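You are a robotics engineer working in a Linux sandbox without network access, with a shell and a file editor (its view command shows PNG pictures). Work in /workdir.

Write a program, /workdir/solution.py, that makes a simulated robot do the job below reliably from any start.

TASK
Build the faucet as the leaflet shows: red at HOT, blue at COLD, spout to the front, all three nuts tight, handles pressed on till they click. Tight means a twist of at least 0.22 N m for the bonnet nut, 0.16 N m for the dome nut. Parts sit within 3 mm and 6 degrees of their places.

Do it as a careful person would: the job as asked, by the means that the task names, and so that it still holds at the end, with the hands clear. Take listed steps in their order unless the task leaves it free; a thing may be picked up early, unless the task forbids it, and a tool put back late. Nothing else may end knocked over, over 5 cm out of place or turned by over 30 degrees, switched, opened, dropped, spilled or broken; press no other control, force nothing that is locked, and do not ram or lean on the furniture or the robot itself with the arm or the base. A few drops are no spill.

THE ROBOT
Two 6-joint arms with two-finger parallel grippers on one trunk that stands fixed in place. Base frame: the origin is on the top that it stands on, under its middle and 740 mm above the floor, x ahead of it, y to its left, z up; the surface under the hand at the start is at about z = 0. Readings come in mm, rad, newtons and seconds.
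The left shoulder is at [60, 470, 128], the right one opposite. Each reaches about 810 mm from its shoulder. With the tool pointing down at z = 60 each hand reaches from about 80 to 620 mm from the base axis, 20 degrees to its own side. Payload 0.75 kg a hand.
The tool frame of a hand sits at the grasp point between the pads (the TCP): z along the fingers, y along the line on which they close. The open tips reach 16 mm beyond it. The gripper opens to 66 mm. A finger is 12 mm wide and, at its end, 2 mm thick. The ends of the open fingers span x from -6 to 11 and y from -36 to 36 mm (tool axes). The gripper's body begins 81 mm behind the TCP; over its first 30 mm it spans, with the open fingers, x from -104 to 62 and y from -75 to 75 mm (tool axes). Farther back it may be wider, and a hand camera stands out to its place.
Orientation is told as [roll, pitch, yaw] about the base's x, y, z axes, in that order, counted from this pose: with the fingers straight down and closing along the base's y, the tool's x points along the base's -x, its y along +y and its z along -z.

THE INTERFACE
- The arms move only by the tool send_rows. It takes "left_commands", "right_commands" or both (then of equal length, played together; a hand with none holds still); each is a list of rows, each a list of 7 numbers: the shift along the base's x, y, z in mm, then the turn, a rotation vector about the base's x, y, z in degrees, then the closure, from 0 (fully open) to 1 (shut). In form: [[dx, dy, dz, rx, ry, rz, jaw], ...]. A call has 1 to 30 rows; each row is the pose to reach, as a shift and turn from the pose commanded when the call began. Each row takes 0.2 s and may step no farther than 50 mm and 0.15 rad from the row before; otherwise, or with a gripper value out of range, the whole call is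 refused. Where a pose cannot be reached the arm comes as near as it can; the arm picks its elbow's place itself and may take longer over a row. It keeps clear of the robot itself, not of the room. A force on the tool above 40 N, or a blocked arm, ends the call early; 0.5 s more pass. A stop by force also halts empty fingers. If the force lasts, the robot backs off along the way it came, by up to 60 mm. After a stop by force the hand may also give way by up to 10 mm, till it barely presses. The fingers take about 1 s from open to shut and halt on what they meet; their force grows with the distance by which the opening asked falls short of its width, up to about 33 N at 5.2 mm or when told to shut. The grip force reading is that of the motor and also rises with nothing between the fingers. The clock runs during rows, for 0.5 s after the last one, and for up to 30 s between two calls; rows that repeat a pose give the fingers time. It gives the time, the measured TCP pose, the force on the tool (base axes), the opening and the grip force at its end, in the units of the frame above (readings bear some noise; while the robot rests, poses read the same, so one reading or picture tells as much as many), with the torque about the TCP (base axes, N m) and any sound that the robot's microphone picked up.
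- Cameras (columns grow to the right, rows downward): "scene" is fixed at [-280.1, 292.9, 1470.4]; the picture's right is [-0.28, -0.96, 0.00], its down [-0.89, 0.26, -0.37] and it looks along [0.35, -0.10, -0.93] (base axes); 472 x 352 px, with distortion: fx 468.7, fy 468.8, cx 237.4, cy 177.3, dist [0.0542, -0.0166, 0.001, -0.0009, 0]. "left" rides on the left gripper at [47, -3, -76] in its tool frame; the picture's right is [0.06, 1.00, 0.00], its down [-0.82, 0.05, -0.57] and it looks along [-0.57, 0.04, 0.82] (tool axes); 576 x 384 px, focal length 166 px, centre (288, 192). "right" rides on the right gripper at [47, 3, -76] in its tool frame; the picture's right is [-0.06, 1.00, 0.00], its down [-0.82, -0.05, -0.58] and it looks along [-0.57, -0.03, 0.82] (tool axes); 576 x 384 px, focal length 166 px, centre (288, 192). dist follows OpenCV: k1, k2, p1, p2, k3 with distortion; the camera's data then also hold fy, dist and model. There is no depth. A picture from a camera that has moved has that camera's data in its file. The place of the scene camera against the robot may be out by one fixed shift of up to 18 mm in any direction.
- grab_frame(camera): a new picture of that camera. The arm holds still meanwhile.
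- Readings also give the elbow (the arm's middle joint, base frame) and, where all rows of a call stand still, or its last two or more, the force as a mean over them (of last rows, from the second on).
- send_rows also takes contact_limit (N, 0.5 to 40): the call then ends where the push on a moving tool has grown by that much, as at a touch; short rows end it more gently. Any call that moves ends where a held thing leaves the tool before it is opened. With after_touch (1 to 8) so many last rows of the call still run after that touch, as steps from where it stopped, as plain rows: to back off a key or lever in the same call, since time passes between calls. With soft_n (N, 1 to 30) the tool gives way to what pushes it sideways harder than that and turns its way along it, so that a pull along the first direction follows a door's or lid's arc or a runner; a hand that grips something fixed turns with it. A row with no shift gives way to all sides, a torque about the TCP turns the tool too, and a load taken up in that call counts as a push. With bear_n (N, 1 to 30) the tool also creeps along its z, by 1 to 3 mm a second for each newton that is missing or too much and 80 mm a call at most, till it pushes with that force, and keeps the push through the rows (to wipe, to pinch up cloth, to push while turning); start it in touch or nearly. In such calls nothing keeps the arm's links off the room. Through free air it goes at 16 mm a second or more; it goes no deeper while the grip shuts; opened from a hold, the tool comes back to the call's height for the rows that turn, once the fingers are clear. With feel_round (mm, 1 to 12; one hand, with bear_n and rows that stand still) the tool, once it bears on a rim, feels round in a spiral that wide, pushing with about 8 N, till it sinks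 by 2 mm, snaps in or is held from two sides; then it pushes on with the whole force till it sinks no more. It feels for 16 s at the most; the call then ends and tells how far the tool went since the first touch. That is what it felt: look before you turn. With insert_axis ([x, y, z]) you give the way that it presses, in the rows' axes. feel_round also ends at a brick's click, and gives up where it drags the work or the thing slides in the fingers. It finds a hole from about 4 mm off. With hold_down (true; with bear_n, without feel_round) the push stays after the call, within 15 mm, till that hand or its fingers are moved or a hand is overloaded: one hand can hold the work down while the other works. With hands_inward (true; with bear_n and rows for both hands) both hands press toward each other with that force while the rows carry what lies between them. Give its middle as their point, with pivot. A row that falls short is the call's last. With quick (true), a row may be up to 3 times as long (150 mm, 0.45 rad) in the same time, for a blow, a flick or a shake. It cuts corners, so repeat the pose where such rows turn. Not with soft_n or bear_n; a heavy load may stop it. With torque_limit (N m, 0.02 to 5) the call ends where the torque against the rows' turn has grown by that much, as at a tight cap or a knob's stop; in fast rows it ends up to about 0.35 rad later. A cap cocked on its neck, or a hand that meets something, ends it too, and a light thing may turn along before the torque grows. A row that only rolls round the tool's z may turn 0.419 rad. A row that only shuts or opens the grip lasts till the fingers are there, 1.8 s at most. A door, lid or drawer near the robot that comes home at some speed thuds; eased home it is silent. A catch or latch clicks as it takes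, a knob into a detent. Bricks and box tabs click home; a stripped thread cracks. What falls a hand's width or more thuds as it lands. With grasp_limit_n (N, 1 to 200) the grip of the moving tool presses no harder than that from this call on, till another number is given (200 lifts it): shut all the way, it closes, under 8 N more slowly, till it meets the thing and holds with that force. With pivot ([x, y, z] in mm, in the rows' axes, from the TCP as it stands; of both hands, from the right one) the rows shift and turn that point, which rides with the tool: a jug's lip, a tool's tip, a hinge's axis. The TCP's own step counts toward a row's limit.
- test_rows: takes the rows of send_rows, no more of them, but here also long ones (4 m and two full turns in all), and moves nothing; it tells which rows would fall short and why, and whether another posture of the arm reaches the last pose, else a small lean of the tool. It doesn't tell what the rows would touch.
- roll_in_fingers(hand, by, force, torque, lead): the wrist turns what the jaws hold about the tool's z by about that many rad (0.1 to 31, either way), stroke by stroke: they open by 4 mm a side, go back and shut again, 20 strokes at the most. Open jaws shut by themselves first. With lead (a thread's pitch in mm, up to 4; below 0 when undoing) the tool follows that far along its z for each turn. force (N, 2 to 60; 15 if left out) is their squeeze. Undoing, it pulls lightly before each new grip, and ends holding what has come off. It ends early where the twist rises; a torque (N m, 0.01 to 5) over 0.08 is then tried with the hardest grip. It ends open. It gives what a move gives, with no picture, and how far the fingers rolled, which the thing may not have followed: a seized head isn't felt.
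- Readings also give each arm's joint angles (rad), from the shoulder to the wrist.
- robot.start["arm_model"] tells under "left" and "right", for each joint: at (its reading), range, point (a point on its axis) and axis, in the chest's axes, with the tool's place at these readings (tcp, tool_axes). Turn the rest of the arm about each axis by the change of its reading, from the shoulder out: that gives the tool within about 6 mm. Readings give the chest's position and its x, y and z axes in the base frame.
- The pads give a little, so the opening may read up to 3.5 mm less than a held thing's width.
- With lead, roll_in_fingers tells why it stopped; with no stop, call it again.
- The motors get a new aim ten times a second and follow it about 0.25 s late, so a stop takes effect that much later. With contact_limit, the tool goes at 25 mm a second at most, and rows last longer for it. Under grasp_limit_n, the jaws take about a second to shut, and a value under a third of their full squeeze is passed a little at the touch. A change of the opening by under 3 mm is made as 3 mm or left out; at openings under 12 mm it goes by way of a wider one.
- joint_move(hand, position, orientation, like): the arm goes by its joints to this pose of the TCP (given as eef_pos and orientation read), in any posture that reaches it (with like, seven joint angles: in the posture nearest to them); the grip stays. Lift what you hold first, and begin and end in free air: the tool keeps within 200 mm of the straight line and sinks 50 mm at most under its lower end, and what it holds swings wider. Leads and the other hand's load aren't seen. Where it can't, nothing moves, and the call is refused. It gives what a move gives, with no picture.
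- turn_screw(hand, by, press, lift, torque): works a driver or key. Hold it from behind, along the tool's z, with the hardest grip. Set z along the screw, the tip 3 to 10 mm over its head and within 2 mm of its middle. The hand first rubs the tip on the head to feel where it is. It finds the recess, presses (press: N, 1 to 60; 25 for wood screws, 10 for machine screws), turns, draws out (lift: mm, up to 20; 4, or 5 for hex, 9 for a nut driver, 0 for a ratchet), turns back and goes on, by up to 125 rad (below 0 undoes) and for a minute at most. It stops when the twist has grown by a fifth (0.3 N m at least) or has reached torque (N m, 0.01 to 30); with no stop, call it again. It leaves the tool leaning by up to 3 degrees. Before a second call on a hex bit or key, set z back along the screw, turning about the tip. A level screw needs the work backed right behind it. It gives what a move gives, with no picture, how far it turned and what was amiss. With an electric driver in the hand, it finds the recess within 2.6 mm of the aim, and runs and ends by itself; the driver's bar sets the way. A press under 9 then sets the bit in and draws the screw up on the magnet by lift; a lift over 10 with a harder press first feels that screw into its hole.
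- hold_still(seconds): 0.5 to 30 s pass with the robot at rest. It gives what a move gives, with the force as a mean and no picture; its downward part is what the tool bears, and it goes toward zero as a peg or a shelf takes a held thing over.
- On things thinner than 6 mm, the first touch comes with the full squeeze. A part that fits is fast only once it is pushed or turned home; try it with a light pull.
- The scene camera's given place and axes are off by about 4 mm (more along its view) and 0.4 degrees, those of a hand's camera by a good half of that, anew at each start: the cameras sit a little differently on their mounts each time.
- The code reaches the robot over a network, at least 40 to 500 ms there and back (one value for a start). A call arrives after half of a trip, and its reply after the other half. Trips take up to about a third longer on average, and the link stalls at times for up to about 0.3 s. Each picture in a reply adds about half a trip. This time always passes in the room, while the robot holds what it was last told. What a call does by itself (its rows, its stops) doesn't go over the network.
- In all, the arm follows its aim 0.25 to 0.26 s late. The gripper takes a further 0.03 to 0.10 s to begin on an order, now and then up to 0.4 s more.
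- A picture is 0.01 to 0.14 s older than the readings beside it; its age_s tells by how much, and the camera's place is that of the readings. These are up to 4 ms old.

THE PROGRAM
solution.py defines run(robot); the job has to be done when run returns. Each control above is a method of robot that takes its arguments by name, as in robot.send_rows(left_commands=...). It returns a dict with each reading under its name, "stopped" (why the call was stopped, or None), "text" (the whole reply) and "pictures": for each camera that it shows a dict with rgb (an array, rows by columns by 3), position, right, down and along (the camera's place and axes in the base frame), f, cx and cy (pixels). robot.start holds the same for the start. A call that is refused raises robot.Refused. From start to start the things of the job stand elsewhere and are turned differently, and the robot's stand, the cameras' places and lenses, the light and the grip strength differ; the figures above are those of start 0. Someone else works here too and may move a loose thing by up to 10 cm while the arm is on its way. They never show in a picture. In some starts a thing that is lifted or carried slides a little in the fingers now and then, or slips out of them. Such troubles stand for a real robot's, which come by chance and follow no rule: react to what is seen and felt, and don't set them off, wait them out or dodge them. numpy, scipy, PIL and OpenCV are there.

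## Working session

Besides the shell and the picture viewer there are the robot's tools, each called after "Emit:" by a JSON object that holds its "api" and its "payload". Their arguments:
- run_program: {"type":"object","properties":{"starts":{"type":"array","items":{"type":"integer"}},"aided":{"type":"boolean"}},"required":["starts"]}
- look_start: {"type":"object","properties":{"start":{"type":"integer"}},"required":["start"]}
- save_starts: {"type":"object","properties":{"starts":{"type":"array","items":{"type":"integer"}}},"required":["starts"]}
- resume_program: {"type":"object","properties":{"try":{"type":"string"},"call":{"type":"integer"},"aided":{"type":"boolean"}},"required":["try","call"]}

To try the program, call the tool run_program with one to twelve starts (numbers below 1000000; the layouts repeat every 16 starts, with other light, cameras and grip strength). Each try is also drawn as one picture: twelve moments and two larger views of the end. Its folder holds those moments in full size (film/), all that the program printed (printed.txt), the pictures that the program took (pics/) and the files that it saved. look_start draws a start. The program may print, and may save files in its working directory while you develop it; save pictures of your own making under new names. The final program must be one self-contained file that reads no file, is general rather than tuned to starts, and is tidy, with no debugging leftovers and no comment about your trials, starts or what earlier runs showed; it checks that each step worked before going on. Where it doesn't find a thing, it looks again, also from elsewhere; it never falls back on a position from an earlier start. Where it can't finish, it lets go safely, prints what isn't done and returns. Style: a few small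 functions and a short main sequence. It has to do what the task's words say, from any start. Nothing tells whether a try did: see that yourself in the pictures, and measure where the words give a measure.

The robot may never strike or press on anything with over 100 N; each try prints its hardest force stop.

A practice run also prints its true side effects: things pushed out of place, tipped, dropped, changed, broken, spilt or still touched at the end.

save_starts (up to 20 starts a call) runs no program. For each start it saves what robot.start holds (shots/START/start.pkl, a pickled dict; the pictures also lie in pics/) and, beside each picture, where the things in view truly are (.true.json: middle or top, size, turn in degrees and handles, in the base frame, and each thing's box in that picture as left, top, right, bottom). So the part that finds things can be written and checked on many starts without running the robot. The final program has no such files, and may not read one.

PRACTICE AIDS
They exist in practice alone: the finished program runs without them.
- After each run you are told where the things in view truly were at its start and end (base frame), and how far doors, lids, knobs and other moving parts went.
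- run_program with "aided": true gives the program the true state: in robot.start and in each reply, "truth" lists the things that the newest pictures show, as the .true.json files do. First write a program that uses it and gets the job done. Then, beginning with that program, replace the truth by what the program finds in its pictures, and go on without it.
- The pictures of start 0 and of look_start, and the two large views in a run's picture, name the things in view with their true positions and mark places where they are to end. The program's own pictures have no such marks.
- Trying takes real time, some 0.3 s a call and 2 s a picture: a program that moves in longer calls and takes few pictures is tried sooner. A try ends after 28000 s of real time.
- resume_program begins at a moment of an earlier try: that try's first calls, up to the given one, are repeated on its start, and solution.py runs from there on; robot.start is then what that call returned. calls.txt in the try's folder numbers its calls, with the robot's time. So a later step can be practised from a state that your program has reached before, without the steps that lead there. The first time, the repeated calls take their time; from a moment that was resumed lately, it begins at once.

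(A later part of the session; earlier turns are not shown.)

```bash
cd /workdir && cat src/g_hands.py
```

```text
# ------------------------------------------------------- picking and placing

def reach_for(world, part, take):
    """Brings the open hand down round a part, looking on the way. Returns the part as seen."""
    arm, grasp, rest = take.arm, np.linalg.inv(part.pose) @ take.tool, world.without(part)
    arm.closure = 1 - take.opening / OPEN
    travel(world, arm, backed(take.tool, 50))
    world.forget(part)
    views = []
    for back in (22, 7):
        views.append(arm.look())
        part = see_loose(rest, part, views if part.name == "spout" else views[-1:])
        trace("loose", views[-1], part)  #dev
        if not is_sure(part) and part.score[0] < 0.55:
            must(arm.slide(backed(arm.goal, 25)))
            raise Trouble("it is no longer where it was")
        must(arm.slide(backed(part.pose @ grasp, back), step=10))
    arm.settle(1.2, 3)
    must(arm.slide(part.pose @ grasp, step=3))
    arm.settle(1.4, 2)
    if apply(part.pose, part.shape.points)[:, 2].max() - apply(arm.goal, TIP * UP)[2] < 3.6:
        must(arm.slide(shifted(arm.goal, -4 * UP), step=1.5))
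    return part


def holds(arm, name):
    kind = kind_of(name)
    return arm.shut and 0.55 * kind.width < arm.gap < kind.width + kind.slack


def check_hold(arm, name):
    if not holds(arm, name):
        raise Trouble("the fingers do not hold it")


def close_in(arm, part):
    """Where the table has kept a slanted hand high, closes it part way and sinks till the part is midway between the pads."""
    kind, slant = kind_of(part.name), arm.goal[2, 1]
    aside = apply(np.linalg.inv(arm.goal) @ part.pose, kind.pinch)[1]
    if abs(slant) > 0.3 and aside / slant < -2:
        must(arm.set_gap(min(kind.width + 10, arm.gap)))
        must(arm.slide(shifted(arm.goal, aside / slant * UP), step=2))


def grasp_part(world, arm, part):
    """Shuts the fingers on a part, which the other hand then lets go. Returns it in the tool's frame."""
    close_in(arm, part)
    trace("closed in", arm)  #dev
    must(arm.set_gap(0))
    trace("shut", arm)  #dev
    check_hold(arm, part.name)
    if world.other_than(arm).shut:
        let_go(world.other_than(arm), OPEN)
    held = np.linalg.inv(arm.pose) @ part.pose
    return part.moved(shifted(held, [0, -apply(held, kind_of(part.name).pinch)[1], 0]))


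def lift_up(world, arm, held):
    """Lifts a gripped part and looks how it sits in the fingers."""
    must(arm.slide(shifted(arm.goal, (50 if held.name == "spout" else 35) * UP), step=8))
    check_hold(arm, held.name)
    see_held(world, arm.look(), held)


def tool_for(held, move, lift=0.0):
    """The tool pose, near the planned one, that brings a held part to a height over its goal."""
    goal, planned, turns = move.aim, move.put.tool[:3, :3], kind_of(held.name).turns
    axes = swivel(planned @ held.axis, goal.axis) @ planned
    if turns < 24:
        spin = heading(goal.pose[:3, :3].T @ axes @ held.pose[:3, 0])
        axes = turn(-wrap(spin, 2 * np.pi / turns) * goal.axis) @ axes
    return frame(goal.at + lift * UP - axes @ held.at, axes)


def let_go(arm, opening):
    """Eases off, opens the fingers and draws them back."""
    arm.follow([arm.joints], firm=False)
    arm.set_gap(opening)
    must(arm.slide(backed(arm.goal, 50), step=12))


def set_down(world, move, held):
    """Puts a held part on the table: as planned or, if the arm cannot turn it that way, as it hangs in the fingers.

    A part that does not stand upright may roll or tip, and has to be found anew."""
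    arm = move.put.arm
    if any(posture(arm.side, tool_for(held, move, lift)) is None for lift in (40, 0)):
        pose = move.put.tool @ held.pose
        move.goal = held.moved(shifted(pose, -apply(pose, held.shape.points)[:, 2].min() * UP))
    travel(world, arm, tool_for(held, move, 40), held)
    check_hold(arm, held.name)
    see_held(world, arm.look(), held)
    must(arm.slide(tool_for(held, move, 9), step=12))
    arm.settle(2, 2)
    for lift in (4, 1, -2):
        must(arm.slide(tool_for(held, move, lift), step=1.5))
        if arm.pose[2, 3] < tool_for(held, move, 0.5)[2, 3]:
            break
    trace("set down", arm)  #dev
    check_hold(arm, held.name)
    part = held.moved(shifted(move.goal.pose, (apply(arm.pose, held.at) - move.goal.at) * [1, 1, 0]))
    world.loose.append(part)
    let_go(arm, move.put.opening)
    if part.axis[2] < 0.99:
        world.forget(part)


def check_carry(world, move, held):
    """Looks how the part sits in the fingers and where the base is. Returns the part's offset from its aim."""
    view, place = move.put.arm.look(), np.linalg.inv(world.base.pose) @ move.goal.pose
    check_hold(move.put.arm, held.name)
    watch_base(world, view, held.moved(view.tool @ held.pose))
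    see_held(world, view, held)
    move.goal.pose = world.base.pose @ place
    trace("offset", apply(view.tool, held.at) - move.aim.at)  #dev
    return apply(view.tool, held.at) - move.aim.at


def line_up(world, move, held):
    """Brings a held part from above its place to rest just over the close fit, by sight."""
    arm, kind = move.put.arm, kind_of(held.name)
    check_carry(world, move, held)
    if kind.clear > kind.entry:
        must(arm.slide(tool_for(held, move, kind.clear + 6 - kind.home)))
        arm.settle(2, 2)
    for _ in range(3):
        must(arm.slide(tool_for(held, move, kind.entry + 4 - kind.home), step=6))
        arm.settle(0.7, 4)
        if np.hypot(*check_carry(world, move, held)[:2]) < 1:
            break


def rock(arm):
    """Circles the tool, wider and wider, until what it holds sinks in. Returns whether it did."""
    centre = arm.goal
    for radius in (1.5, 2.5, 3.5):
        must(arm.follow([inverse(arm.side, shifted(centre, radius * out)) for out in (*circle(8), np.zeros(3))]))
        trace("rock", arm)  #dev
        if arm.lag < 2.5:
            return True
    return False


def has_swivelled(world, arm, spout):
    """Whether the held spout's hub is seen to stay behind as the hand goes down."""
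    seen = spout.moved(spout.pose)
    see_held(world, arm.look(), seen)
    return (arm.pose @ seen.pose)[2, 0] < -0.1


def lower(world, move, held):
    """Lowers a held part over its place for as long as it goes and the hand has room."""
    arm, kind, spout = move.put.arm, kind_of(held.name), held.name == "spout"
    lifts = [*np.arange(kind.entry - kind.home, max(kind.entry - kind.home - 10, 0), -3.0)]
    lowest, gap, home = kind.caught - kind.home - 10 if spout else 0, arm.gap, tool_for(held, move)
    for lift in (*lifts, *np.linspace(lifts[-1], lowest, int((lifts[-1] - lowest) / 6) + 2)[1:]):
        pose = shifted(home, lift * UP)
        if kind.home + lift < kind.caught - 4 and room_around(world, arm.side, [inverse(arm.side, pose)], arm.gap).min() < -1:
            break
        must(arm.slide(pose, step=2))
        trace("lower", arm)  #dev
        if abs(arm.gap - gap) > 1 or (spout and has_swivelled(world, arm, held)):
            break
        if arm.lag > 3.5 and (kind.home + lift + arm.lag < kind.caught + 0.5 or not rock(arm)):
            break


def put_on(world, move, held):
    """Puts a held part on the base, and lets go once it is caught there."""
    arm, kind, spout = move.put.arm, kind_of(held.name), held.name == "spout"
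    travel(world, arm, tool_for(held, move, kind.clear + 16 - kind.home), held)
    for attempt in range(4):
        move.dip = (0.04 + 0.015 * attempt) * spout
        line_up(world, move, held)
        lower(world, move, held)
        offset = check_carry(world, move, held)
        if arm.clicked or (kind.home + offset[2] < kind.caught + 1.5 and np.hypot(*offset[:2]) < (14 if spout else 3)):
            world.mounted.append(move.goal)
            return let_go(arm, move.put.opening)
        must(arm.slide(shifted(arm.goal, (kind.clear + 14 - kind.home - offset[2] + arm.lag) * UP), step=5))
    raise Trouble("it does not go on")


def hand_over(world, move, held, receive):
    """Offers a held part to the other hand, which takes it and stands it on the table."""
    arm, grasp = move.put.arm, np.linalg.inv(move.goal.pose) @ receive.tool
    travel(world, arm, move.put.tool, held)
    check_hold(arm, held.name)
    see_held(world, arm.look(), held)
    part = held.moved(arm.pose @ held.pose)
    receive.tool = part.pose @ grasp
    onward = way_out(world, part, receive)
    if onward.goal is part:
        raise Trouble("there is no place to stand it")
    world.loose.append(part)
    try:
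        carry(world, part, onward, set_down)
    finally:
        world.loose[:] = [thing for thing in world.loose if thing is not part]


def put_aside(world, part, take, held):
    """Frees the hand of a part after a mishap: on open table if it can, or else on whatever is under it."""
    arm = take.arm
    for _ in range(3):
        if holds(arm, part.name):
            arm.setbacks.append(arm.pose)
            arm.slide(shifted(arm.goal, 30 * UP), step=6)
            see_held(world, arm.look(), held)
            with suppress(Trouble):
                set_down(world, way_out(world, part, take), held)
    if holds(arm, part.name):
        arm.slide(shifted(arm.goal, -apply(arm.goal @ held.pose, held.shape.points)[:, 2].min() * UP), step=5, contact_limit=8)


def carry(world, part, move, deliver):
    """Picks a part up and has it delivered. After a mishap the hand is left empty."""
    arm, held = move.take.arm, None
    part = reach_for(world, part, move.take)
    try:
        held = grasp_part(world, arm, part)
        lift_up(world, arm, held)
        deliver(world, move, held)
    except Trouble:
        if held and holds(arm, part.name):
            put_aside(world, part, move.take, held)
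        elif arm.shut and deliver is put_on and np.hypot(*(arm.pose - move.put.tool)[:2, 3]) < 30:
            world.mounted.append(move.goal)
        if arm.shut:
            world.last_seen[part.name] = arm.pose[:3, 3]
            let_go(arm, min(max(move.take.opening, arm.gap + 8), OPEN))
        raise


def pull_clear(world, part):
    """Drags a part that lies too close to something for a proper grasp toward open table, with the spout out of the way."""
    x, y, _ = apply(np.linalg.inv(world.base.pose), part.middle)
    for other in world.mounted:
        if other.name == "spout" and abs(x) < 90 and -250 < y < 0:
            straighten(world, other, np.copysign(0.7, -x))
    rest, skin = world.without(part), apply(part.pose, part.shape.points)
    middle = apply(part.pose, kind_of(part.name).pinch) if part.name == "spout" else part.middle
    shift = max(45 * circle(16), key=lambda shift: np.minimum(rest.depth(np.linspace(middle, middle + shift, 5)), 50).mean()
                - 0.1 * np.linalg.norm(middle + shift - [300, 100, 0]))
    tips = frame([*middle[:2], skin[:, 2].min() + 4])
    try:
        drag(world, [tips @ frame(axes=turn_z(yaw) @ turn_y(pitch)) @ fingertips_at((0, 0, 0), 0)
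                     for yaw in YAWS for pitch in (-0.4, 0, 0.4)], min(2 * part.shape.size + 8, OPEN), frame(shift))
    finally:
        world.forget(part)


def bring(world, goal):
    """Makes one move of a part toward its goal on the base, finding the part first if need be."""
    while world.missing(goal.name):
        search(world, goal.name)
    part = max((part for part in world.loose if part.name == goal.name), key=lambda part: part.at[1])
    if upside_down(part):
        move, receive = plan_hand_over(world, part)
        deliver = partial(hand_over, receive=receive)
    else:
        move = plan_move(world, part, goal)
        deliver = put_on if move and move.goal is goal else set_down
    if not move:
        return pull_clear(world, part)
    trace("move", goal.name, move)  #dev
    carry(world, part, move, deliver)


# ------------------------------------------- screwing, pressing and shifting

PITCH = 1.5


def free_rolls(world, arm, pose, gap):
    """The widest range through which the hand can roll at an upright tool pose."""
    q, rolls = inverse(arm.side, pose), np.linspace(-2.85, 2.85, 39)
    free = room_around(world, arm.side, [np.r_[q[:5], roll] for roll in rolls], gap).min(1) > 0
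    free &= past_limits(np.r_[q[:5], 0]) < 0 and q[2] > STRETCHED
    runs = [[roll for roll, _ in run] for ok, run in itertools.groupby(zip(rolls, free), key=lambda pair: pair[1]) if ok]
    widest = max(runs, key=len, default=[0.0])
    return widest[0], widest[-1]


def wind_up(arm, torque):
    """Turns on in small steps for as long as the twist builds up. Returns whether it reached the torque."""
    for count in range(12):
        arm.roll(min(arm.planned[5] + 0.018, 3.03), firm=False, rest=2)
        trace("wind", arm)  #dev
        if arm.twist > torque or (count >= 2 and arm.twist < 0.13):
            break
    return arm.twist > torque


def stroke(arm, brisk, end, torque):
    """Turns what the fingers hold, slowly from one wrist angle on, up to another. Returns whether it got tight."""
    for angle, step in ((min(brisk, end), 0.13), (end, 0.05)):
        while arm.planned[5] < angle - 0.01:
            if (arm.roll(angle, step, firm=False, torque_limit=0.15) or arm.twist > 0.15) and wind_up(arm, torque):
                return True
    return False


def tighten(world, nut, lift):
    """Screws a nut down from a height over its place, stroke by stroke. Returns whether it took its torque."""
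    kind, turned, needed = kind_of(nut.name), 0.0, lift / PITCH * 2 * np.pi
    opening = kind.width + 12

    def grip_pose():
        return frame(nut.at + (TIP + 3.5 + max((needed - turned) * PITCH / (2 * np.pi) - 2, 1)) * UP, DOWN)

    arm = max(world.arms, key=lambda arm: np.ptp(free_rolls(world, arm, grip_pose(), opening)))
    start, end = free_rolls(world, arm, grip_pose(), opening)
    if end - start < 0.5:
        raise Trouble("there is no room to turn it")
    arm.closure = 1 - opening / OPEN
    travel(world, arm, backed(forward(arm.side, np.r_[inverse(arm.side, grip_pose())[:5], start]), 40))
    tight = False
    while not tight and turned < needed + 15:
        must(arm.roll(start))
        watch_base(world, arm.look())
        must(arm.slide(forward(arm.side, np.r_[inverse(arm.side, grip_pose())[:5], start]), step=8))
        arm.settle(1.1, 3)
        must(arm.set_gap(0))
        trace("stroke grip", arm)  #dev
        if not holds(arm, nut.name):
            break
        tight = stroke(arm, start + needed - turned - 5, end, kind.torque)
        turned += arm.joints[5] - start
        trace("stroke", arm, turned)  #dev
        arm.follow([arm.joints], firm=False)
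        arm.set_gap(opening)
    let_go(arm, opening)
    return tight


def press(world, part, lift, force):
    """Presses a part down with the fingertips until it clicks or the push has grown by the force. Returns whether it clicked."""
    top, gap = kind_of(part.name).top
    routes = [[fingertips_at(part.at + (top + by) * UP, yaw) for by in (lift + 25, lift + 6, 4)] for yaw in YAWS]
    arm, (high, near, home) = easiest(world.without(part), routes, gap)
    arm.closure = 1 - gap / OPEN
    travel(world, arm, high)
    must(arm.slide(near))
    arm.settle(1, 3)
    limit, stop = min(arm.push + force, 36), None
    while not (arm.clicked or stop) and arm.push < limit and arm.lag < force and arm.pose[2, 3] > home[2, 3] - 12:
        stop = arm.slide(shifted(arm.goal, (-3 if arm.push < limit - 12 else -1.5) * UP), step=1.6)
        trace("press", arm)  #dev
    must(arm.slide(high, step=8))
    return arm.clicked


def drag(world, tools, opening, change):
    """Grips a thing by the easiest of some tool poses and moves it over its support. Returns how far the hand came."""
    arm, (tool, high, _) = easiest(world, [[tool, backed(tool, 60), backed(change @ tool, 60)] for tool in tools], opening)
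    arm.closure = 1 - opening / OPEN
    travel(world, arm, high)
    must(arm.slide(tool, step=10))
    arm.settle(1.2, 3)
    must(arm.set_gap(0))
    start = arm.pose
    arm.slide(change @ start, step=2)
    trace("drag", arm)  #dev
    shift = (arm.pose - start)[:3, 3] * [1, 1, 0]
    let_go(arm, opening)
    return shift
```

```bash
cd /workdir && cat src/h_job.py src/c8_astray.py && cat /tmp/s1.py
```

```text
# ------------------------------------------------------------------ the job

STEPS = [("hot cartridge", -SEAT_SPACING), ("cold cartridge", SEAT_SPACING),
         ("bonnet nut", -SEAT_SPACING), ("bonnet nut", SEAT_SPACING),
         ("bell cover", -SEAT_SPACING), ("bell cover", SEAT_SPACING),
         ("bearing ring", 0), ("spout", 0), ("dome nut", 0),
         ("hot handle", -SEAT_SPACING), ("cold handle", SEAT_SPACING)]
COUNTS = Counter(name for name, _ in STEPS)


def survey(arms, rise):
    """Looks over the table with both hands, calibrates them on what they see, and finds the things."""
    must(arms[1].swing(inverse("right", PARKED["right"])))
    views = tour(arms[0], rise) + tour(arms[1], rise)
    matches = shared_rays(views)
    calibrate(arms, views, matches)
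    large = [thing.moved(shifted(thing.pose, -thing.at[2] * UP)) for thing in (find_base(views), find_board(views))]
    world = World(arms, views, *calibrate(arms, views, matches, large, ((0.003, 4), (0.002, 2), (0.002, 1))))
    trace("base score", rate(world.base, views), rate(world.board, views))  #dev
    if rate(world.base, views)[0] < 0.45:
        raise Trouble("the base is not in sight")
    take_stock(world, views)
    trace("survey", world)  #dev
    return world


def get_bearings(arms):
    for rise in (0, 25, -15):
        try:
            return survey(arms, rise)
        except Trouble as trouble:
            print(f"Looking again: {trouble}")
    raise Lost("the faucet base was not found")


def place_of(world, name, x):
    """A part as it is to sit on the base, facing the front."""
    return Thing(name, world.base.pose @ frame((x, 0, kind_of(name).home), turn_z(-np.pi / 2)))


def make_room(world):
    """Slides the base a little by its post if the spout would otherwise touch something."""
    for _ in range(2):
        spout, rest = place_of(world, "spout", 0), world.without(world.base, *world.mounted)
        pipe = apply(spout.pose, spout.shape.points[::5])
        block = apply(world.base.pose, world.base.shape.solids[0].outline(8)[0]) - 12 * UP
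        if rest.depth(pipe).min() > 6:
            return
        shifts = [far * out for far in (10, 18, 26, 34) for out in circle(24)]
        shift = max(shifts, key=lambda shift: min(rest.depth(pipe + shift).min(), 18) + min(rest.depth(block + shift).min(), 6)
                    - 0.1 * np.linalg.norm(shift))
        tools = [fingertips_at(world.base.at + 72 * UP, yaw) for yaw in YAWS]
        moved = drag(world, [tool for tool in tools if abs(tool[:3, 1] @ unit(shift)) > 0.8], 50, frame(shift))
        world.place_base(world.base.moved(shifted(world.base.pose, moved)))
        for _ in range(2):
            watch_base(world, look_from(world, world.base.at + 60 * UP, 40, 130))


def straighten(world, part, aside=0.0):
    """Swivels the spout or a handle on its post until it faces the front, or so far aside. Returns it as seen then."""
    at, spins = ((110, 0, 44), (0, 180)) if part.name == "spout" else ((0, 0, 8), (45, 135, 225, 315))
    for _ in range(7):
        seen = inspect(world, part)
        start = frame(part.at, turn_z(heading(seen.pose[:3, 0])))
        miss = aside - heading(place_of(world, part.name, 0).pose[:3, :3].T @ start[:3, 0])
        if abs(miss) < np.radians(2.8):
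            return seen
        end = start @ frame(axes=turn_z(np.clip(miss, -0.3, 0.3)))
        tools = [start @ frame(at, turn_y(pitch)) @ fingertips_at((0, 0, 0), np.radians(spin))
                 for spin in spins for pitch in (0, -0.35, 0.35)]
        drag(world.without(part), tools, 44, end @ np.linalg.inv(start))
        part.pose = end
    raise Trouble("it does not swivel to where it should")


def seat(world, part):
    """Screws or presses a part home, and sees or hears that it is."""
    kind = kind_of(part.name)
    fast = not kind.torque and part.name != "spout"
    for attempt in range(5):
        lift = (straighten if fast and kind.turns < 24 else inspect)(world, part).at[2] - part.at[2]
        if "handle" in part.name:
            if any(arm.clicked for arm in world.arms) or press(world, part, lift, 40):
                return
        elif fast and lift < 2.6 + 0.5 * attempt:
            return
        elif kind.torque:
            fast = tighten(world, part, lift)
        else:
            press(world, part, lift, 14)
            fast = True
    raise Lost(f"the {part.name} does not go home")


def open_hands(world):
    for arm in world.arms:
        if arm.shut:
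            with suppress(Trouble):
                let_go(arm, min(arm.gap + 12, OPEN))


def install(world, name, x):
    """Does one step of the leaflet, and tries again after a mishap."""
    part = None
    for arm in world.arms:
        arm.clicked = False
    for _ in range(8):
        try:
            if world.base_astray:
                find_base_again(world)
            if name == "bearing ring":
                make_room(world)
            for _ in range(4):
                if part not in world.mounted:
                    part = place_of(world, name, x)
                    bring(world, part)
            if part not in world.mounted:
                raise Trouble("it cannot be brought to the base")
            return seat(world, part)
        except Trouble as trouble:
            print(f"Mishap with the {name}: {trouble}")
            trace("mishap", name, trouble)  #dev
            for arm in world.arms:
                arm.setbacks.append(arm.goal)
            open_hands(world)
    raise Lost(f"the {name} could not be fitted")


def withdraw(world):
    open_hands(world)
    for arm in world.arms:
        try:
            park(world, arm)
        except Trouble as trouble:
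            print(f"The {arm.side} hand stays where it is: {trouble}")


def run(robot):
    world, to_do = None, list(STEPS)
    try:
        world = get_bearings([Arm(robot, "left"), Arm(robot, "right")])
        for name, x in STEPS:
            install(world, name, x)
            to_do.pop(0)
        straighten(world, next(part for part in world.mounted if part.name == "spout"))
        print("The faucet is built.")
    except (Trouble, Lost, robot.Refused) as trouble:
        print(f"Stopped: {trouble}. Not done: {', '.join(name for name, _ in to_do) or 'turning the spout to the front'}.")
    if world:
        withdraw(world)
# ------------------------------------------- parts that lean on other things

def resting_poses(world, name, near, reach):
    """For one attitude after another, the poses near a point in which a part would stay if let down on what is there."""
    shape = SHAPES[name]
    middle, span = shape.points.mean(0), int((reach + 1.5 * shape.size) / CELL)
    cells = plane_grid(near * [1, 1, 0] - [span * CELL, span * CELL, 0], [0, CELL, 0], [CELL, 0, 0], 2 * span, 2 * span)
    heights = np.max([(z + 1) * (world.depth(cells + z * UP) < 0) for z in np.arange(1, 140, 2, np.float32)], axis=0)
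    walls, step = cv2.dilate(heights, disc(4)), max(int(shape.size / 25), 2)
    spots = step * np.argwhere(np.linalg.norm((cells - near)[::step, ::step, :2], axis=2) < reach)
    for axes in Rotation.random(int(shape.size ** 2), 0).as_matrix():
        skin = (shape.points[::len(shape.points) // 200] - middle) @ axes.T
        under = (spots @ [2 * span, 1])[:, None] + np.round(skin[:, :2] / CELL).astype(int) @ [2 * span, 1]
        lifts = (heights.take(under) - skin[:, 2]).max(1, keepdims=True)
        touching = lifts + skin[:, 2] - walls.take(under) < 1.5 + 0.08 * shape.size
        steady = (touching.astype(np.float32) @ (skin @ circle(8).T > -2)).all(1) & (lifts[:, 0] < 135)
        poses = np.tile(frame(-axes @ middle, axes), (steady.sum(), 1, 1))
        poses[:, :3, 3] += cells[tuple(spots[steady].T)] + lifts[steady] * UP
        yield poses


def paint_share(shape, poses, views):
    """For each pose, the share of the shape's skin that shows its own paint."""
    skin = painted_skin(shape, poses, 60)
    sizes, shown = np.array([paint_shown(view, *skin) for view in views]).swapaxes(0, 1)
    return (sizes * shown).sum((0, 2)) / (sizes.sum((0, 2)) + 1e-5)


def rough_edges(thing, views):
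    """How clearly the views show edges close to those of the thing."""
    pixels = [edge_pixels(view, thing.pose, *visible_edges(thing, view, ())) for view in views]
    strengths = [edge_strength(view, *marks, np.arange(-2.0, 3)).max(1) for view, marks in zip(views, pixels)]
    return np.concatenate([np.zeros(30), *strengths]).mean()


def most_promising(name, batches, views):
    """Of batches of poses, the few that best match the views' paints and edges."""
    poses, ranks, chance = np.zeros((0, 4, 4)), np.zeros(0), np.random.default_rng(0)
    for batch in filter(len, batches):
        rank = np.minimum(paint_share(SHAPES[name], batch, views), 0.65) + 0.01 * chance.random(len(batch))
        poses, ranks = np.concatenate([poses, batch[rank > 0.25]]), np.r_[ranks, rank[rank > 0.25]]
        if len(poses) > 8000:
            poses, ranks = poses[np.argsort(ranks)[-6000:]], np.sort(ranks)[-6000:]
    merits = [paint_share(SHAPES[name], pose[None], views)[0] * rough_edges(Thing(name, pose), views) ** 2 for pose in poses]
    return poses[np.argsort(merits)[-20:]]


def leaning_candidates(world, name, views, near, reach):
    """The ways in which a part may have come to rest in any attitude near a point, each fitted to the views, the best first."""
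    shape = SHAPES[name]
    poses = most_promising(name, resting_poses(world, name, near, reach), views)
    jolts = np.array([frame(shape.middle + 3 * by[:3], turn(4 / shape.size * by[3:])) @ frame(-shape.middle)
                      for by in np.random.default_rng(0).normal(size=(200, 6))])
    poses = most_promising(name, [pose @ jolts for pose in poses], views)
    things = [fit(Thing(name, pose), views, [3, 3, 3, 0.1, 0.1, 0.1], world.things) for pose in poses]
    for thing in things:
        thing.score = rate(thing, views, world.things)
    return sorted(things, key=lambda thing: -thing.merit)


from dbg import *
w,views,D=world_of('034_351')
w.loose=[p for p in w.loose if 'handle' in p.name or 'dome' in p.name]
print('leaflet',w.leaflet.at,'board',w.board.at)
for calls in ((454,456),(461,463),(470,472,474)):
    vs=[v for v in views if calls[0]-1<=v.call<=calls[-1]]; print([v.call for v in vs])
    for c in w.candidates('spout',vs,np.array([425.,94,30]),170): print('  ',c.at,'tilt %.0f yaw %.0f'%(np.degrees(tilt(c.axis)),np.degrees(heading(c.pose[:3,0]))),np.round(c.score,2).tolist())
    T=Thing('spout',frame((497.6,24.1,5),turn_z(np.radians(135.4))@turn_y(np.radians(12.5))))
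    print(' true',rate(T,vs,w.things), 'depth at spot',w.depth(apply(T.pose,[(0,0,43)])),np.percentile(w.depth(apply(T.pose,T.shape.points)),[0,15]))
    sp=patches(level_map(tuple(vs),50)[...,GREY],19); print(sp[np.linalg.norm(sp-[490,30,0],axis=1)<60])
print(SHAPES['spout'].points.min(0),[( nod,(SHAPES['spout'].points@turn_y(np.radians(nod))[2]).min()) for nod in (0,10,12.5,14,17)])
```

```bash
cd /workdir && cat src/e_plan.py
```

```text
# ---------------------------------------------------------------- planning

TIP = 17.0
TIGHT = 15.0  # the least cost of a pose in which the hand may graze something
YAWS = np.radians(range(0, 360, 15))
# Cross-sections of a finger: tool z, back and front x, inner and outer distance from its pad.
FINGER_LEVELS = np.array([(-70, -22, 24, 5, 42), (-45, -28, 28, 4, 24), (-20, -19, 18, 1, 19),
                          (0, -8, 14, 0, 9), (TIP, -3, 8, 0, 2)])
HAND_BOXES = [((-20, 20), (-75, 75), (-98, -75)), ((30, 62), (-9, 9), (-90, -72)), ((-120, -35), (-22, 22), (-135, -95))]


@lru_cache(64)
def hand_points(gap):
    """Points on the hand, in its tool frame, each with the room that it needs."""
    rows = []
    for z in (TIP, 12, 6, 0, -8, -16, -25, -35, -45, -57, -70):
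        back, front, inner, outer = (np.interp(z, FINGER_LEVELS[:, 0], column) for column in FINGER_LEVELS[:, 1:].T)
        rows += [(x, sign * (gap / 2 + out), z, 1 + (TIP - z) / 15)
                 for x in (back, (back + front) / 2, front) for out in (inner, outer) for sign in (-1, 1)]
    for xs, ys, zs in HAND_BOXES:
        xs, ys = (np.linspace(low, high, int((high - low) / 20) + 2) for low, high in (xs, ys))
        rows += [(x, y, z, 8) for x in xs for y in ys for z in zs]
    return np.array(rows + [(0, 0, z, 48) for z in (-135, -170, -HAND_LENGTH)])


def posture(side, pose):
    """The joint angles for a tool pose, or None where the arm cannot take it."""
    q = inverse(side, pose)
    return q if past_limits(q) < 0 and q[2] > STRETCHED else None


def room_around(world, side, postures, gap, held=None):
    """For each posture, the room that is left at each point of the arm and of what it holds."""
    hand = hand_points(round(gap))
    if held:
        skin = apply(held.pose, held.shape.points[::len(held.shape.points) // 80])
        hand = np.vstack([hand, np.column_stack([skin, np.ones(len(skin))])])
    tools = np.array([forward(side, q) for q in postures])
    elbows = np.array([elbow_at(side, q) for q in postures])[:, None]
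    wrists = (tools[:, :3, 3] - HAND_LENGTH * tools[:, :3, 2])[:, None]
    points = np.concatenate([hand[:, :3] @ np.swapaxes(tools[:, :3, :3], 1, 2) + tools[:, None, :3, 3],
                             elbows + np.linspace(0, 0.85, 6)[:, None] * (wrists - elbows),
                             elbows + np.array([[0.15], [0.3], [0.45]]) * (SHOULDERS[side] - elbows)], axis=1)
    room = np.minimum(world.depth(points), points[..., 2]) - np.r_[hand[:, 3], 61, 52, 45, 45, 45, 45, 61, 58, 55]
    return np.hstack([room, room_at_shoulder(side, tools)])


def room_at_shoulder(side, tools):
    """How far the fingers' roots stay outside the space that an arm keeps free round its own foot."""
    roots = np.array([apply(tool, [(0, 31, -43), (0, -31, -43)]) for tool in tools]) - SHOULDERS[side] * [1, 1, 0]
    return np.hypot(np.maximum(np.hypot(roots[..., 0], roots[..., 1]) - 76, 0), np.maximum(roots[..., 2] - 75, 0)) - 76


def tilt(axis):
    """The angle between a direction and the upright."""
    return np.arccos(np.clip(axis[2], -1, 1))


def mishap_cost(arm, pose):
    """How much a tool pose resembles those in which the arm has had a mishap."""
    return sum(max(6 - 8 * angle_between(pose, other) - 0.04 * np.linalg.norm((pose - other)[:3, 3]), 0)
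               for other in arm.setbacks)


def awkwardness(world, arm, routes, gap):
    """For each list of tool poses, how tight, far out and slanted it is; infinite where it cannot be done."""
    costs = np.full(len(routes), np.inf)
    postures = [[posture(arm.side, pose) for pose in route] for route in routes]
    able = [k for k, route in enumerate(postures) if all(q is not None for q in route)]
    if able:
        postures = np.array([postures[k] for k in able])
        room = room_around(world, arm.side, postures.reshape(-1, 6), gap).reshape(len(able), -1)
        stretch = np.maximum(1 - postures[..., 2].min(1), 0) ** 2
        slant = np.array([tilt(-routes[k][0][:3, 2]) for k in able])
        costs[able] = np.sqrt(np.exp(-np.maximum(room, 0) / 3).sum(1)) + 8 * stretch + 4 * slant + 3 * slant ** 2
        costs[able] += [mishap_cost(arm, routes[k][0]) for k in able]
        costs[able] += 10 * np.maximum([0.2 + past_limits(route) for route in postures], 0)
        costs[able] += np.select([room.min(1) > 0, room.min(1) > -2.5], [0, TIGHT - 6 * room.min(1)], np.inf)
    return costs


def easiest(world, routes, gap, drawbacks=0):
    """The arm and the route, of those given, that need the least effort."""
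    options = [(cost + 0.12 * np.abs(inverse(arm.side, route[0]) - arm.planned).sum(), arm, route) for arm in world.arms
               for cost, route in zip(awkwardness(world, arm, routes, gap) + drawbacks, routes)]
    cost, arm, route = min(options, key=lambda option: option[0])
    if cost == np.inf:
        raise Trouble("no hand can get there")
    return arm, route


def fingertips_at(point, yaw):
    """The upright tool pose that has the middle of its fingertips at a point."""
    return frame(point, turn_z(yaw) @ DOWN) @ frame((-2.5, 0, -TIP))


def backed(pose, by):
    """The tool pose drawn back along its fingers."""
    return pose @ frame(-by * UP)


@dataclass
class Kind:
    """How a kind of part is recognised, gripped and put on."""
    least_merit: float  # what its edges and paints must reach in a picture
    pinch: tuple        # the point of it that goes between the pads
    width: float        # its width there
    clear: float        # its foot's height on the base: free of all that stands up,
    entry: float        # where the close fit begins,
    caught: float       # where it can no longer fall off,
    home: float         # and in its place
    top: tuple          # the height of its top and the opening with which the fingertips press there
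    turns: int = 24     # in how many turns about its axis it is right
    torque: float = 0.0
    slack: float = 6.0  # by how much wider the fingers may find it


KINDS = {
    "cartridge": Kind(0.12, (0, 0, 27), 16, 75, 75, 67, 60, (49, 1)),
    "bonnet nut": Kind(0.33, (0, 0, 9), 34, 109, 85, 74, 66, (16, 22), torque=0.32),
    "bell cover": Kind(0.34, (0, 0, 13), 46, 109, 74, 65, 60, (28, 25)),
    "bearing ring": Kind(0.5, (0, 0, 2), 39, 126, 115, 80, 66, (4, 29)),
    "spout": Kind(0.3, (72, 0, 34), 16, 126, 115, 101, 70, (43, 28), 1),
    "dome nut": Kind(0.36, (0, 0, 8.5), 39, 126, 126, 124, 113.5, (22, 1), torque=0.26),
    "handle": Kind(0.25, (0, 0, 20), 30, 109, 109, 100, 92, (26, 5), 4, slack=18),
}


def kind_of(name):
    return KINDS[name.removeprefix("hot ").removeprefix("cold ")]


def upside_down(part):
    return part.axis[2] < -0.7 and part.name != "spout"


def pinching(part, pitch):
    """The tool pose, in a round part's frame, that takes it across its x axis with the fingers pitched from its top."""
    pinch = np.array(kind_of(part.name).pinch)
    past = 10.5 - pinch[2] if upside_down(part) else 14 if "handle" in part.name else 5
    return frame(pinch, turn_y(pitch) @ DOWN) @ frame((-2 * ("handle" in part.name), 0, past - TIP))


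def spout_grasps():
    """Grasps on the pipe. Those from which the camera looks along it, and so cannot place the hub, are less good."""
    for roll, pitch, flip, reach in itertools.product(range(-165, 181, 15), (-25, 0, 25), (0, np.pi), (TIP, 9)):
        axes = turn(np.radians(roll) * PIPE) @ turn_y(np.radians(pitch)) @ turn_z(flip) @ DOWN
        tool = frame(KINDS["spout"].pinch, axes) @ frame((reach - TIP) * UP)
        aslant = np.arccos(abs(unit(apply(tool, (47, 0, -76)) - 21 * UP) @ unit(KINDS["spout"].pinch - 21 * UP)))
        yield [tool], (TIP - reach) / 10 + 20 * max(0.5 - aslant, 0)


def grasps(part):
    """Tool poses in the part's frame, in groups that differ only by the part's symmetry, each with its drawback."""
    if part.name == "spout":
        return list(spout_grasps())
    turns = kind_of(part.name).turns
    first = np.pi / 4 if turns == 4 else heading(part.pose[2, :2]) if abs(part.axis[2]) < 0.97 else 0
    spins = first + np.arange(turns) * 2 * np.pi / turns
    return [([frame(-lower * UP, turn_z(spin)) @ pinching(part, np.radians(pitch)) for spin in spins], lower / 10)
            for pitch in range(0, 360, 15) for lower in ((0, 19) if "cartridge" in part.name else (0,))]


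@dataclass
class Grip:
    arm: Arm
    group: int
    tool: np.ndarray
    opening: float
    cost: float


def off_the_floor(world, tools, opening):
    """The tool poses, each raised a little where its fingertips would come too near what the part lies on."""
    tips = np.array([apply(tool, hand_points(round(opening))[:24, :3]) for tool in tools]).reshape(-1, 24, 3)
    slabs = [world.board.distance(tips), world.base.distance(tips), tips[..., 2]]
    heights = np.min(slabs, axis=0).min(1)
    return [shifted(tool, np.clip(max(min(3.5 - height, 4), 1.5 - height), 0, 7) * UP) for tool, height in zip(tools, heights)]


def grips(world, part, lift=45.0):
    """The best grip on a part for each arm and each group of grasps that has one."""
    kind, found = kind_of(part.name), {}

    def cost_of(*key):
        return found[key].cost if key in found else np.inf

    options = [(number, part.pose @ grasp, drawback) for number, (group, drawback) in enumerate(grasps(part)) for grasp in group]
    options = [(number, tool, drawback) for number, tool, drawback in options
               if tool[2, 2] < -0.3 and (abs(tool[2, 1]) < 0.3 or part.name == "spout")]
    for arm, margin in itertools.product(world.arms, (24, 16, 10, 6)):
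        opening = min(kind.width + margin + 5 * upside_down(part), OPEN)
        untried = [(number, tool, drawback) for number, tool, drawback in options
                   if cost_of(arm, number) > TIGHT and posture(arm.side, tool) is not None]
        tools = off_the_floor(world, [tool for _, tool, _ in untried], opening)
        routes = [[tool, backed(tool, 20), backed(tool, 50), shifted(tool, lift * UP)] for tool in tools]
        for (number, _, drawback), tool, cost in zip(untried, tools, awkwardness(world, arm, routes, opening)):
            nip = max(4 - world.fittings.distance(apply(tool, hand_points(kind.width)[:12, :3])).min(), 0)
            grip = Grip(arm, number, tool, opening, cost + drawback + 2 * nip + 20 / margin)
            if grip.cost < cost_of(arm, number):
                found[arm, number] = grip
    return found


@dataclass
class Move:
    """One carrying of a part: the grip at its start, the part at its end and the grip there."""
    take: Grip
    goal: Thing
    put: Grip
    dip: float = 0.0

    @property
    def aim(self):
        """The goal, tipped down about the pinch: the spout swivels up from there to its post's middle as it meets the rim."""
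        return self.goal.moved(self.goal.pose @ frame((self.dip * kind_of(self.goal.name).pinch[2], 0, 0), turn_y(-self.dip)))

    @property
    def cost(self):
        return self.take.cost + self.put.cost


def best_move(taking, goal, putting):
    moves = [Move(taking[key], goal, putting[key]) for key in taking if key in putting]
    return min(moves, key=lambda move: move.cost, default=None)


def free_places(world, part):
    """The part as it could be set down on open stretches of the table, upright or lying as it does now."""
    spots = plane_grid([140, -120, 5], [0, 20, 0], [20, 0, 0], 27, 18).reshape(-1, 3)
    merit = np.minimum(world.depth(spots), 65) - 0.05 * np.linalg.norm(spots - [250, 0, 0], axis=1)
    lying, standing = part.pose[:3, :3], [np.eye(3)]
    if part.name == "spout":
        lying = swivel(np.copysign(1, lying[2, 1]) * lying[:, 1], UP) @ lying
        standing = [turn_z(yaw) @ turn_y(np.radians(SPOUT_NOD)) for yaw in YAWS[::3]]
    attitudes = [turn_z(yaw) @ lying for yaw in YAWS[::3] if part.axis[2] < 0.9] + standing
    for _ in range(8):
        spot = spots[merit.argmax()]
        merit[np.linalg.norm(spots - spot, axis=1) < 70] = -np.inf
        for axes in attitudes:
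            at = (spot - axes @ kind_of(part.name).pinch) * [1, 1, 0] - (part.shape.points @ axes[2]).min() * UP
            if world.depth(apply(frame(at, axes), part.shape.points[::9])).min() > 12:
                yield part.moved(frame(at, axes))


def plan_move(world, part, goal):
    """The next move that brings a part to its goal on the base: straight there, or by way of a better place."""
    kind, rest = kind_of(part.name), world.without(part)
    caught = goal.moved(shifted(goal.pose, (kind.caught - kind.home) * UP))
    taking = grips(world, part)
    putting = {key: grip for key, grip in grips(rest.holding(caught), caught, kind.clear - kind.caught + 12).items()
               if apply(np.linalg.inv(grip.tool), caught.at)[0] < 20}
    for grip in putting.values():
        grip.cost += 40 * grip.tool[2, 1] ** 2  # between pads that are not side by side, a part swivels askew
    direct = best_move(taking, goal, putting)
    options = [(direct.cost, direct)] if direct else []
    if not direct or direct.cost > 10:
        for place in free_places(rest, part):
            there = grips(rest.holding(place), place)
            first, second = best_move(taking, place, there), best_move(there, goal, putting)
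            if first and second:
                options.append((first.cost + second.cost - 3, first))
    return min(options, key=lambda option: option[0], default=(np.inf, None))[1]


def way_out(world, part, take):
    """The move that sets a gripped part down on an open stretch of the table, or else where it was."""
    moves = [best_move({(take.arm, take.group): take}, place, grips(world.holding(place), place))
             for place in free_places(world, part)]
    return min(filter(None, moves), key=lambda move: move.cost, default=Move(take, part, take))


def plan_hand_over(world, part):
    """The move that offers an upside-down part to the other hand, top first, and that hand's grip on it."""
    options = []
    for take in sorted(grips(world, part).values(), key=lambda grip: grip.cost)[:4]:
        taker, grasp = world.other_than(take.arm), np.linalg.inv(part.pose) @ take.tool
        opening = min(kind_of(part.name).width + 24, OPEN)
        for x, spin, quarter in itertools.product((260, 340, 420), YAWS[::2], (0, np.pi)):
            place = part.moved(frame((x, 0, 260), swivel(UP, SHOULDERS[taker.side] * [0, 1, 0]) @ turn_z(spin)))
            tools = place.pose @ grasp, place.pose @ frame(axes=turn_z(heading(grasp[:, 1]) + quarter)) @ pinching(place, 0)
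            put, receive = (Grip(arm, 0, tool, opening, awkwardness(world, arm, [[tool, backed(tool, 55)]], opening)[0])
                            for arm, tool in zip((take.arm, taker), tools))
            options.append((take.cost + put.cost + receive.cost, Move(take, place, put), receive))
    cost, move, receive = min(options, key=lambda option: option[0], default=(np.inf, None, None))
    return (move, receive) if cost < np.inf else (None, None)


def above(side, pose, height):
    """The posture at a height over a pose, drawn in as far as the arm needs."""
    pose = shifted(pose, max(height - pose[2, 3], 0) * UP)
    wrist = pose[:3, 3] - HAND_LENGTH * pose[:3, 2] - SHOULDERS[side]
    farthest = np.sqrt(max(597 ** 2 - wrist[2] ** 2, 1))
    return inverse(side, shifted(pose, min(farthest / np.hypot(*wrist[:2]) - 1, 0) * wrist * [1, 1, 0]))


def plan_path(world, arm, pose, held=None):
    """Postures that lead to a pose clear of all things, as low as that allows."""
    start, end, best = arm.planned, inverse(arm.side, pose), (-np.inf, None)
    middle = inverse(arm.side, PARKED[arm.side])
    for via, height in itertools.product(([], [np.r_[(start[0] + end[0]) / 2, middle[1:5], (start[5] + end[5]) / 2]]),
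                                         (0, 110, 150, 190, 240, 300)):
        stops = [start, above(arm.side, arm.goal, height), *via, above(arm.side, pose, height), end]
        if past_limits(np.array(stops[1:])) < 0.1:
            legs = [joint_path(arm.side, a, b) + [b] for a, b in zip(stops, stops[1:]) if np.abs(b - a).max() > 1e-3]
            path = [q for leg in legs for q in leg] or [end]
            checked = [start, *(q for a, b in zip([start] + path, path) for q in ((a + b) / 2, b))]
            room = room_around(world, arm.side, checked, max(arm.gap, OPEN * (1 - arm.closure)), held).min(1)
            places = np.array([forward(arm.side, q)[:3, 3] for q in checked])
            wanted = np.min([room[k] - 1 + 0.2 * np.linalg.norm(places - places[k], axis=1) for k in (0, -1)], axis=0)
            spare = (room - np.minimum(wanted, 18)).min()
            if spare >= 0:
                return path
            if room.min() >= min(0, room[0] - 1, room[-1] - 1):
                best = max(best, (spare, path), key=lambda pair: pair[0])
    if best[1] is None:
        raise Trouble("the arm's way is blocked")
    return best[1]


def let_down(world, arm, path, held):
    """A path for carrying: slower, and let down to just over what lies under it, so that a part that slips does not fall far."""
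    path = np.array([arm.planned, *path])
    tools = np.array([forward(arm.side, q) for q in path])
    lows = tools[:, 2, 3].copy()
    for k in range(1, len(path) - 1):
        for sink in np.arange(apply(tools[k] @ held.pose, held.shape.points)[:, 2].min() - 32, 0, -12)[::-1]:
            q = posture(arm.side, shifted(tools[k], -sink * UP))
            if q is None or np.abs(q - path[k]).max() > 1.5 or room_around(world, arm.side, [q], arm.gap, held).min() < 14:
                break
            lows[k] = tools[k, 2, 3] - sink
    ways = np.cumsum([0] + [np.linalg.norm((a - b)[:2, 3]) + 120 * angle_between(a, b) for a, b in zip(tools, tools[1:])])
    heights = (lows - 1.2 * np.maximum(np.abs(ways - ways[:, None]) - 35, 0)).max(1)
    low_path, last = [], tools[0]
    for q, tool, height in list(zip(path, tools, heights))[1:]:
        if height < tool[2, 3]:
            tool = shifted(tool, (height - tool[2, 3]) * UP)
            q = inverse(arm.side, tool)
        if rows_between(last, tool) > 0.01:
            count = int(np.linalg.norm((tool - last)[:3, 3]) / 26) + 2
            low_path += list(np.linspace([path[0], *low_path][-1], q, count)[1:])
            last = tool
    return low_path + [path[-1]]
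```

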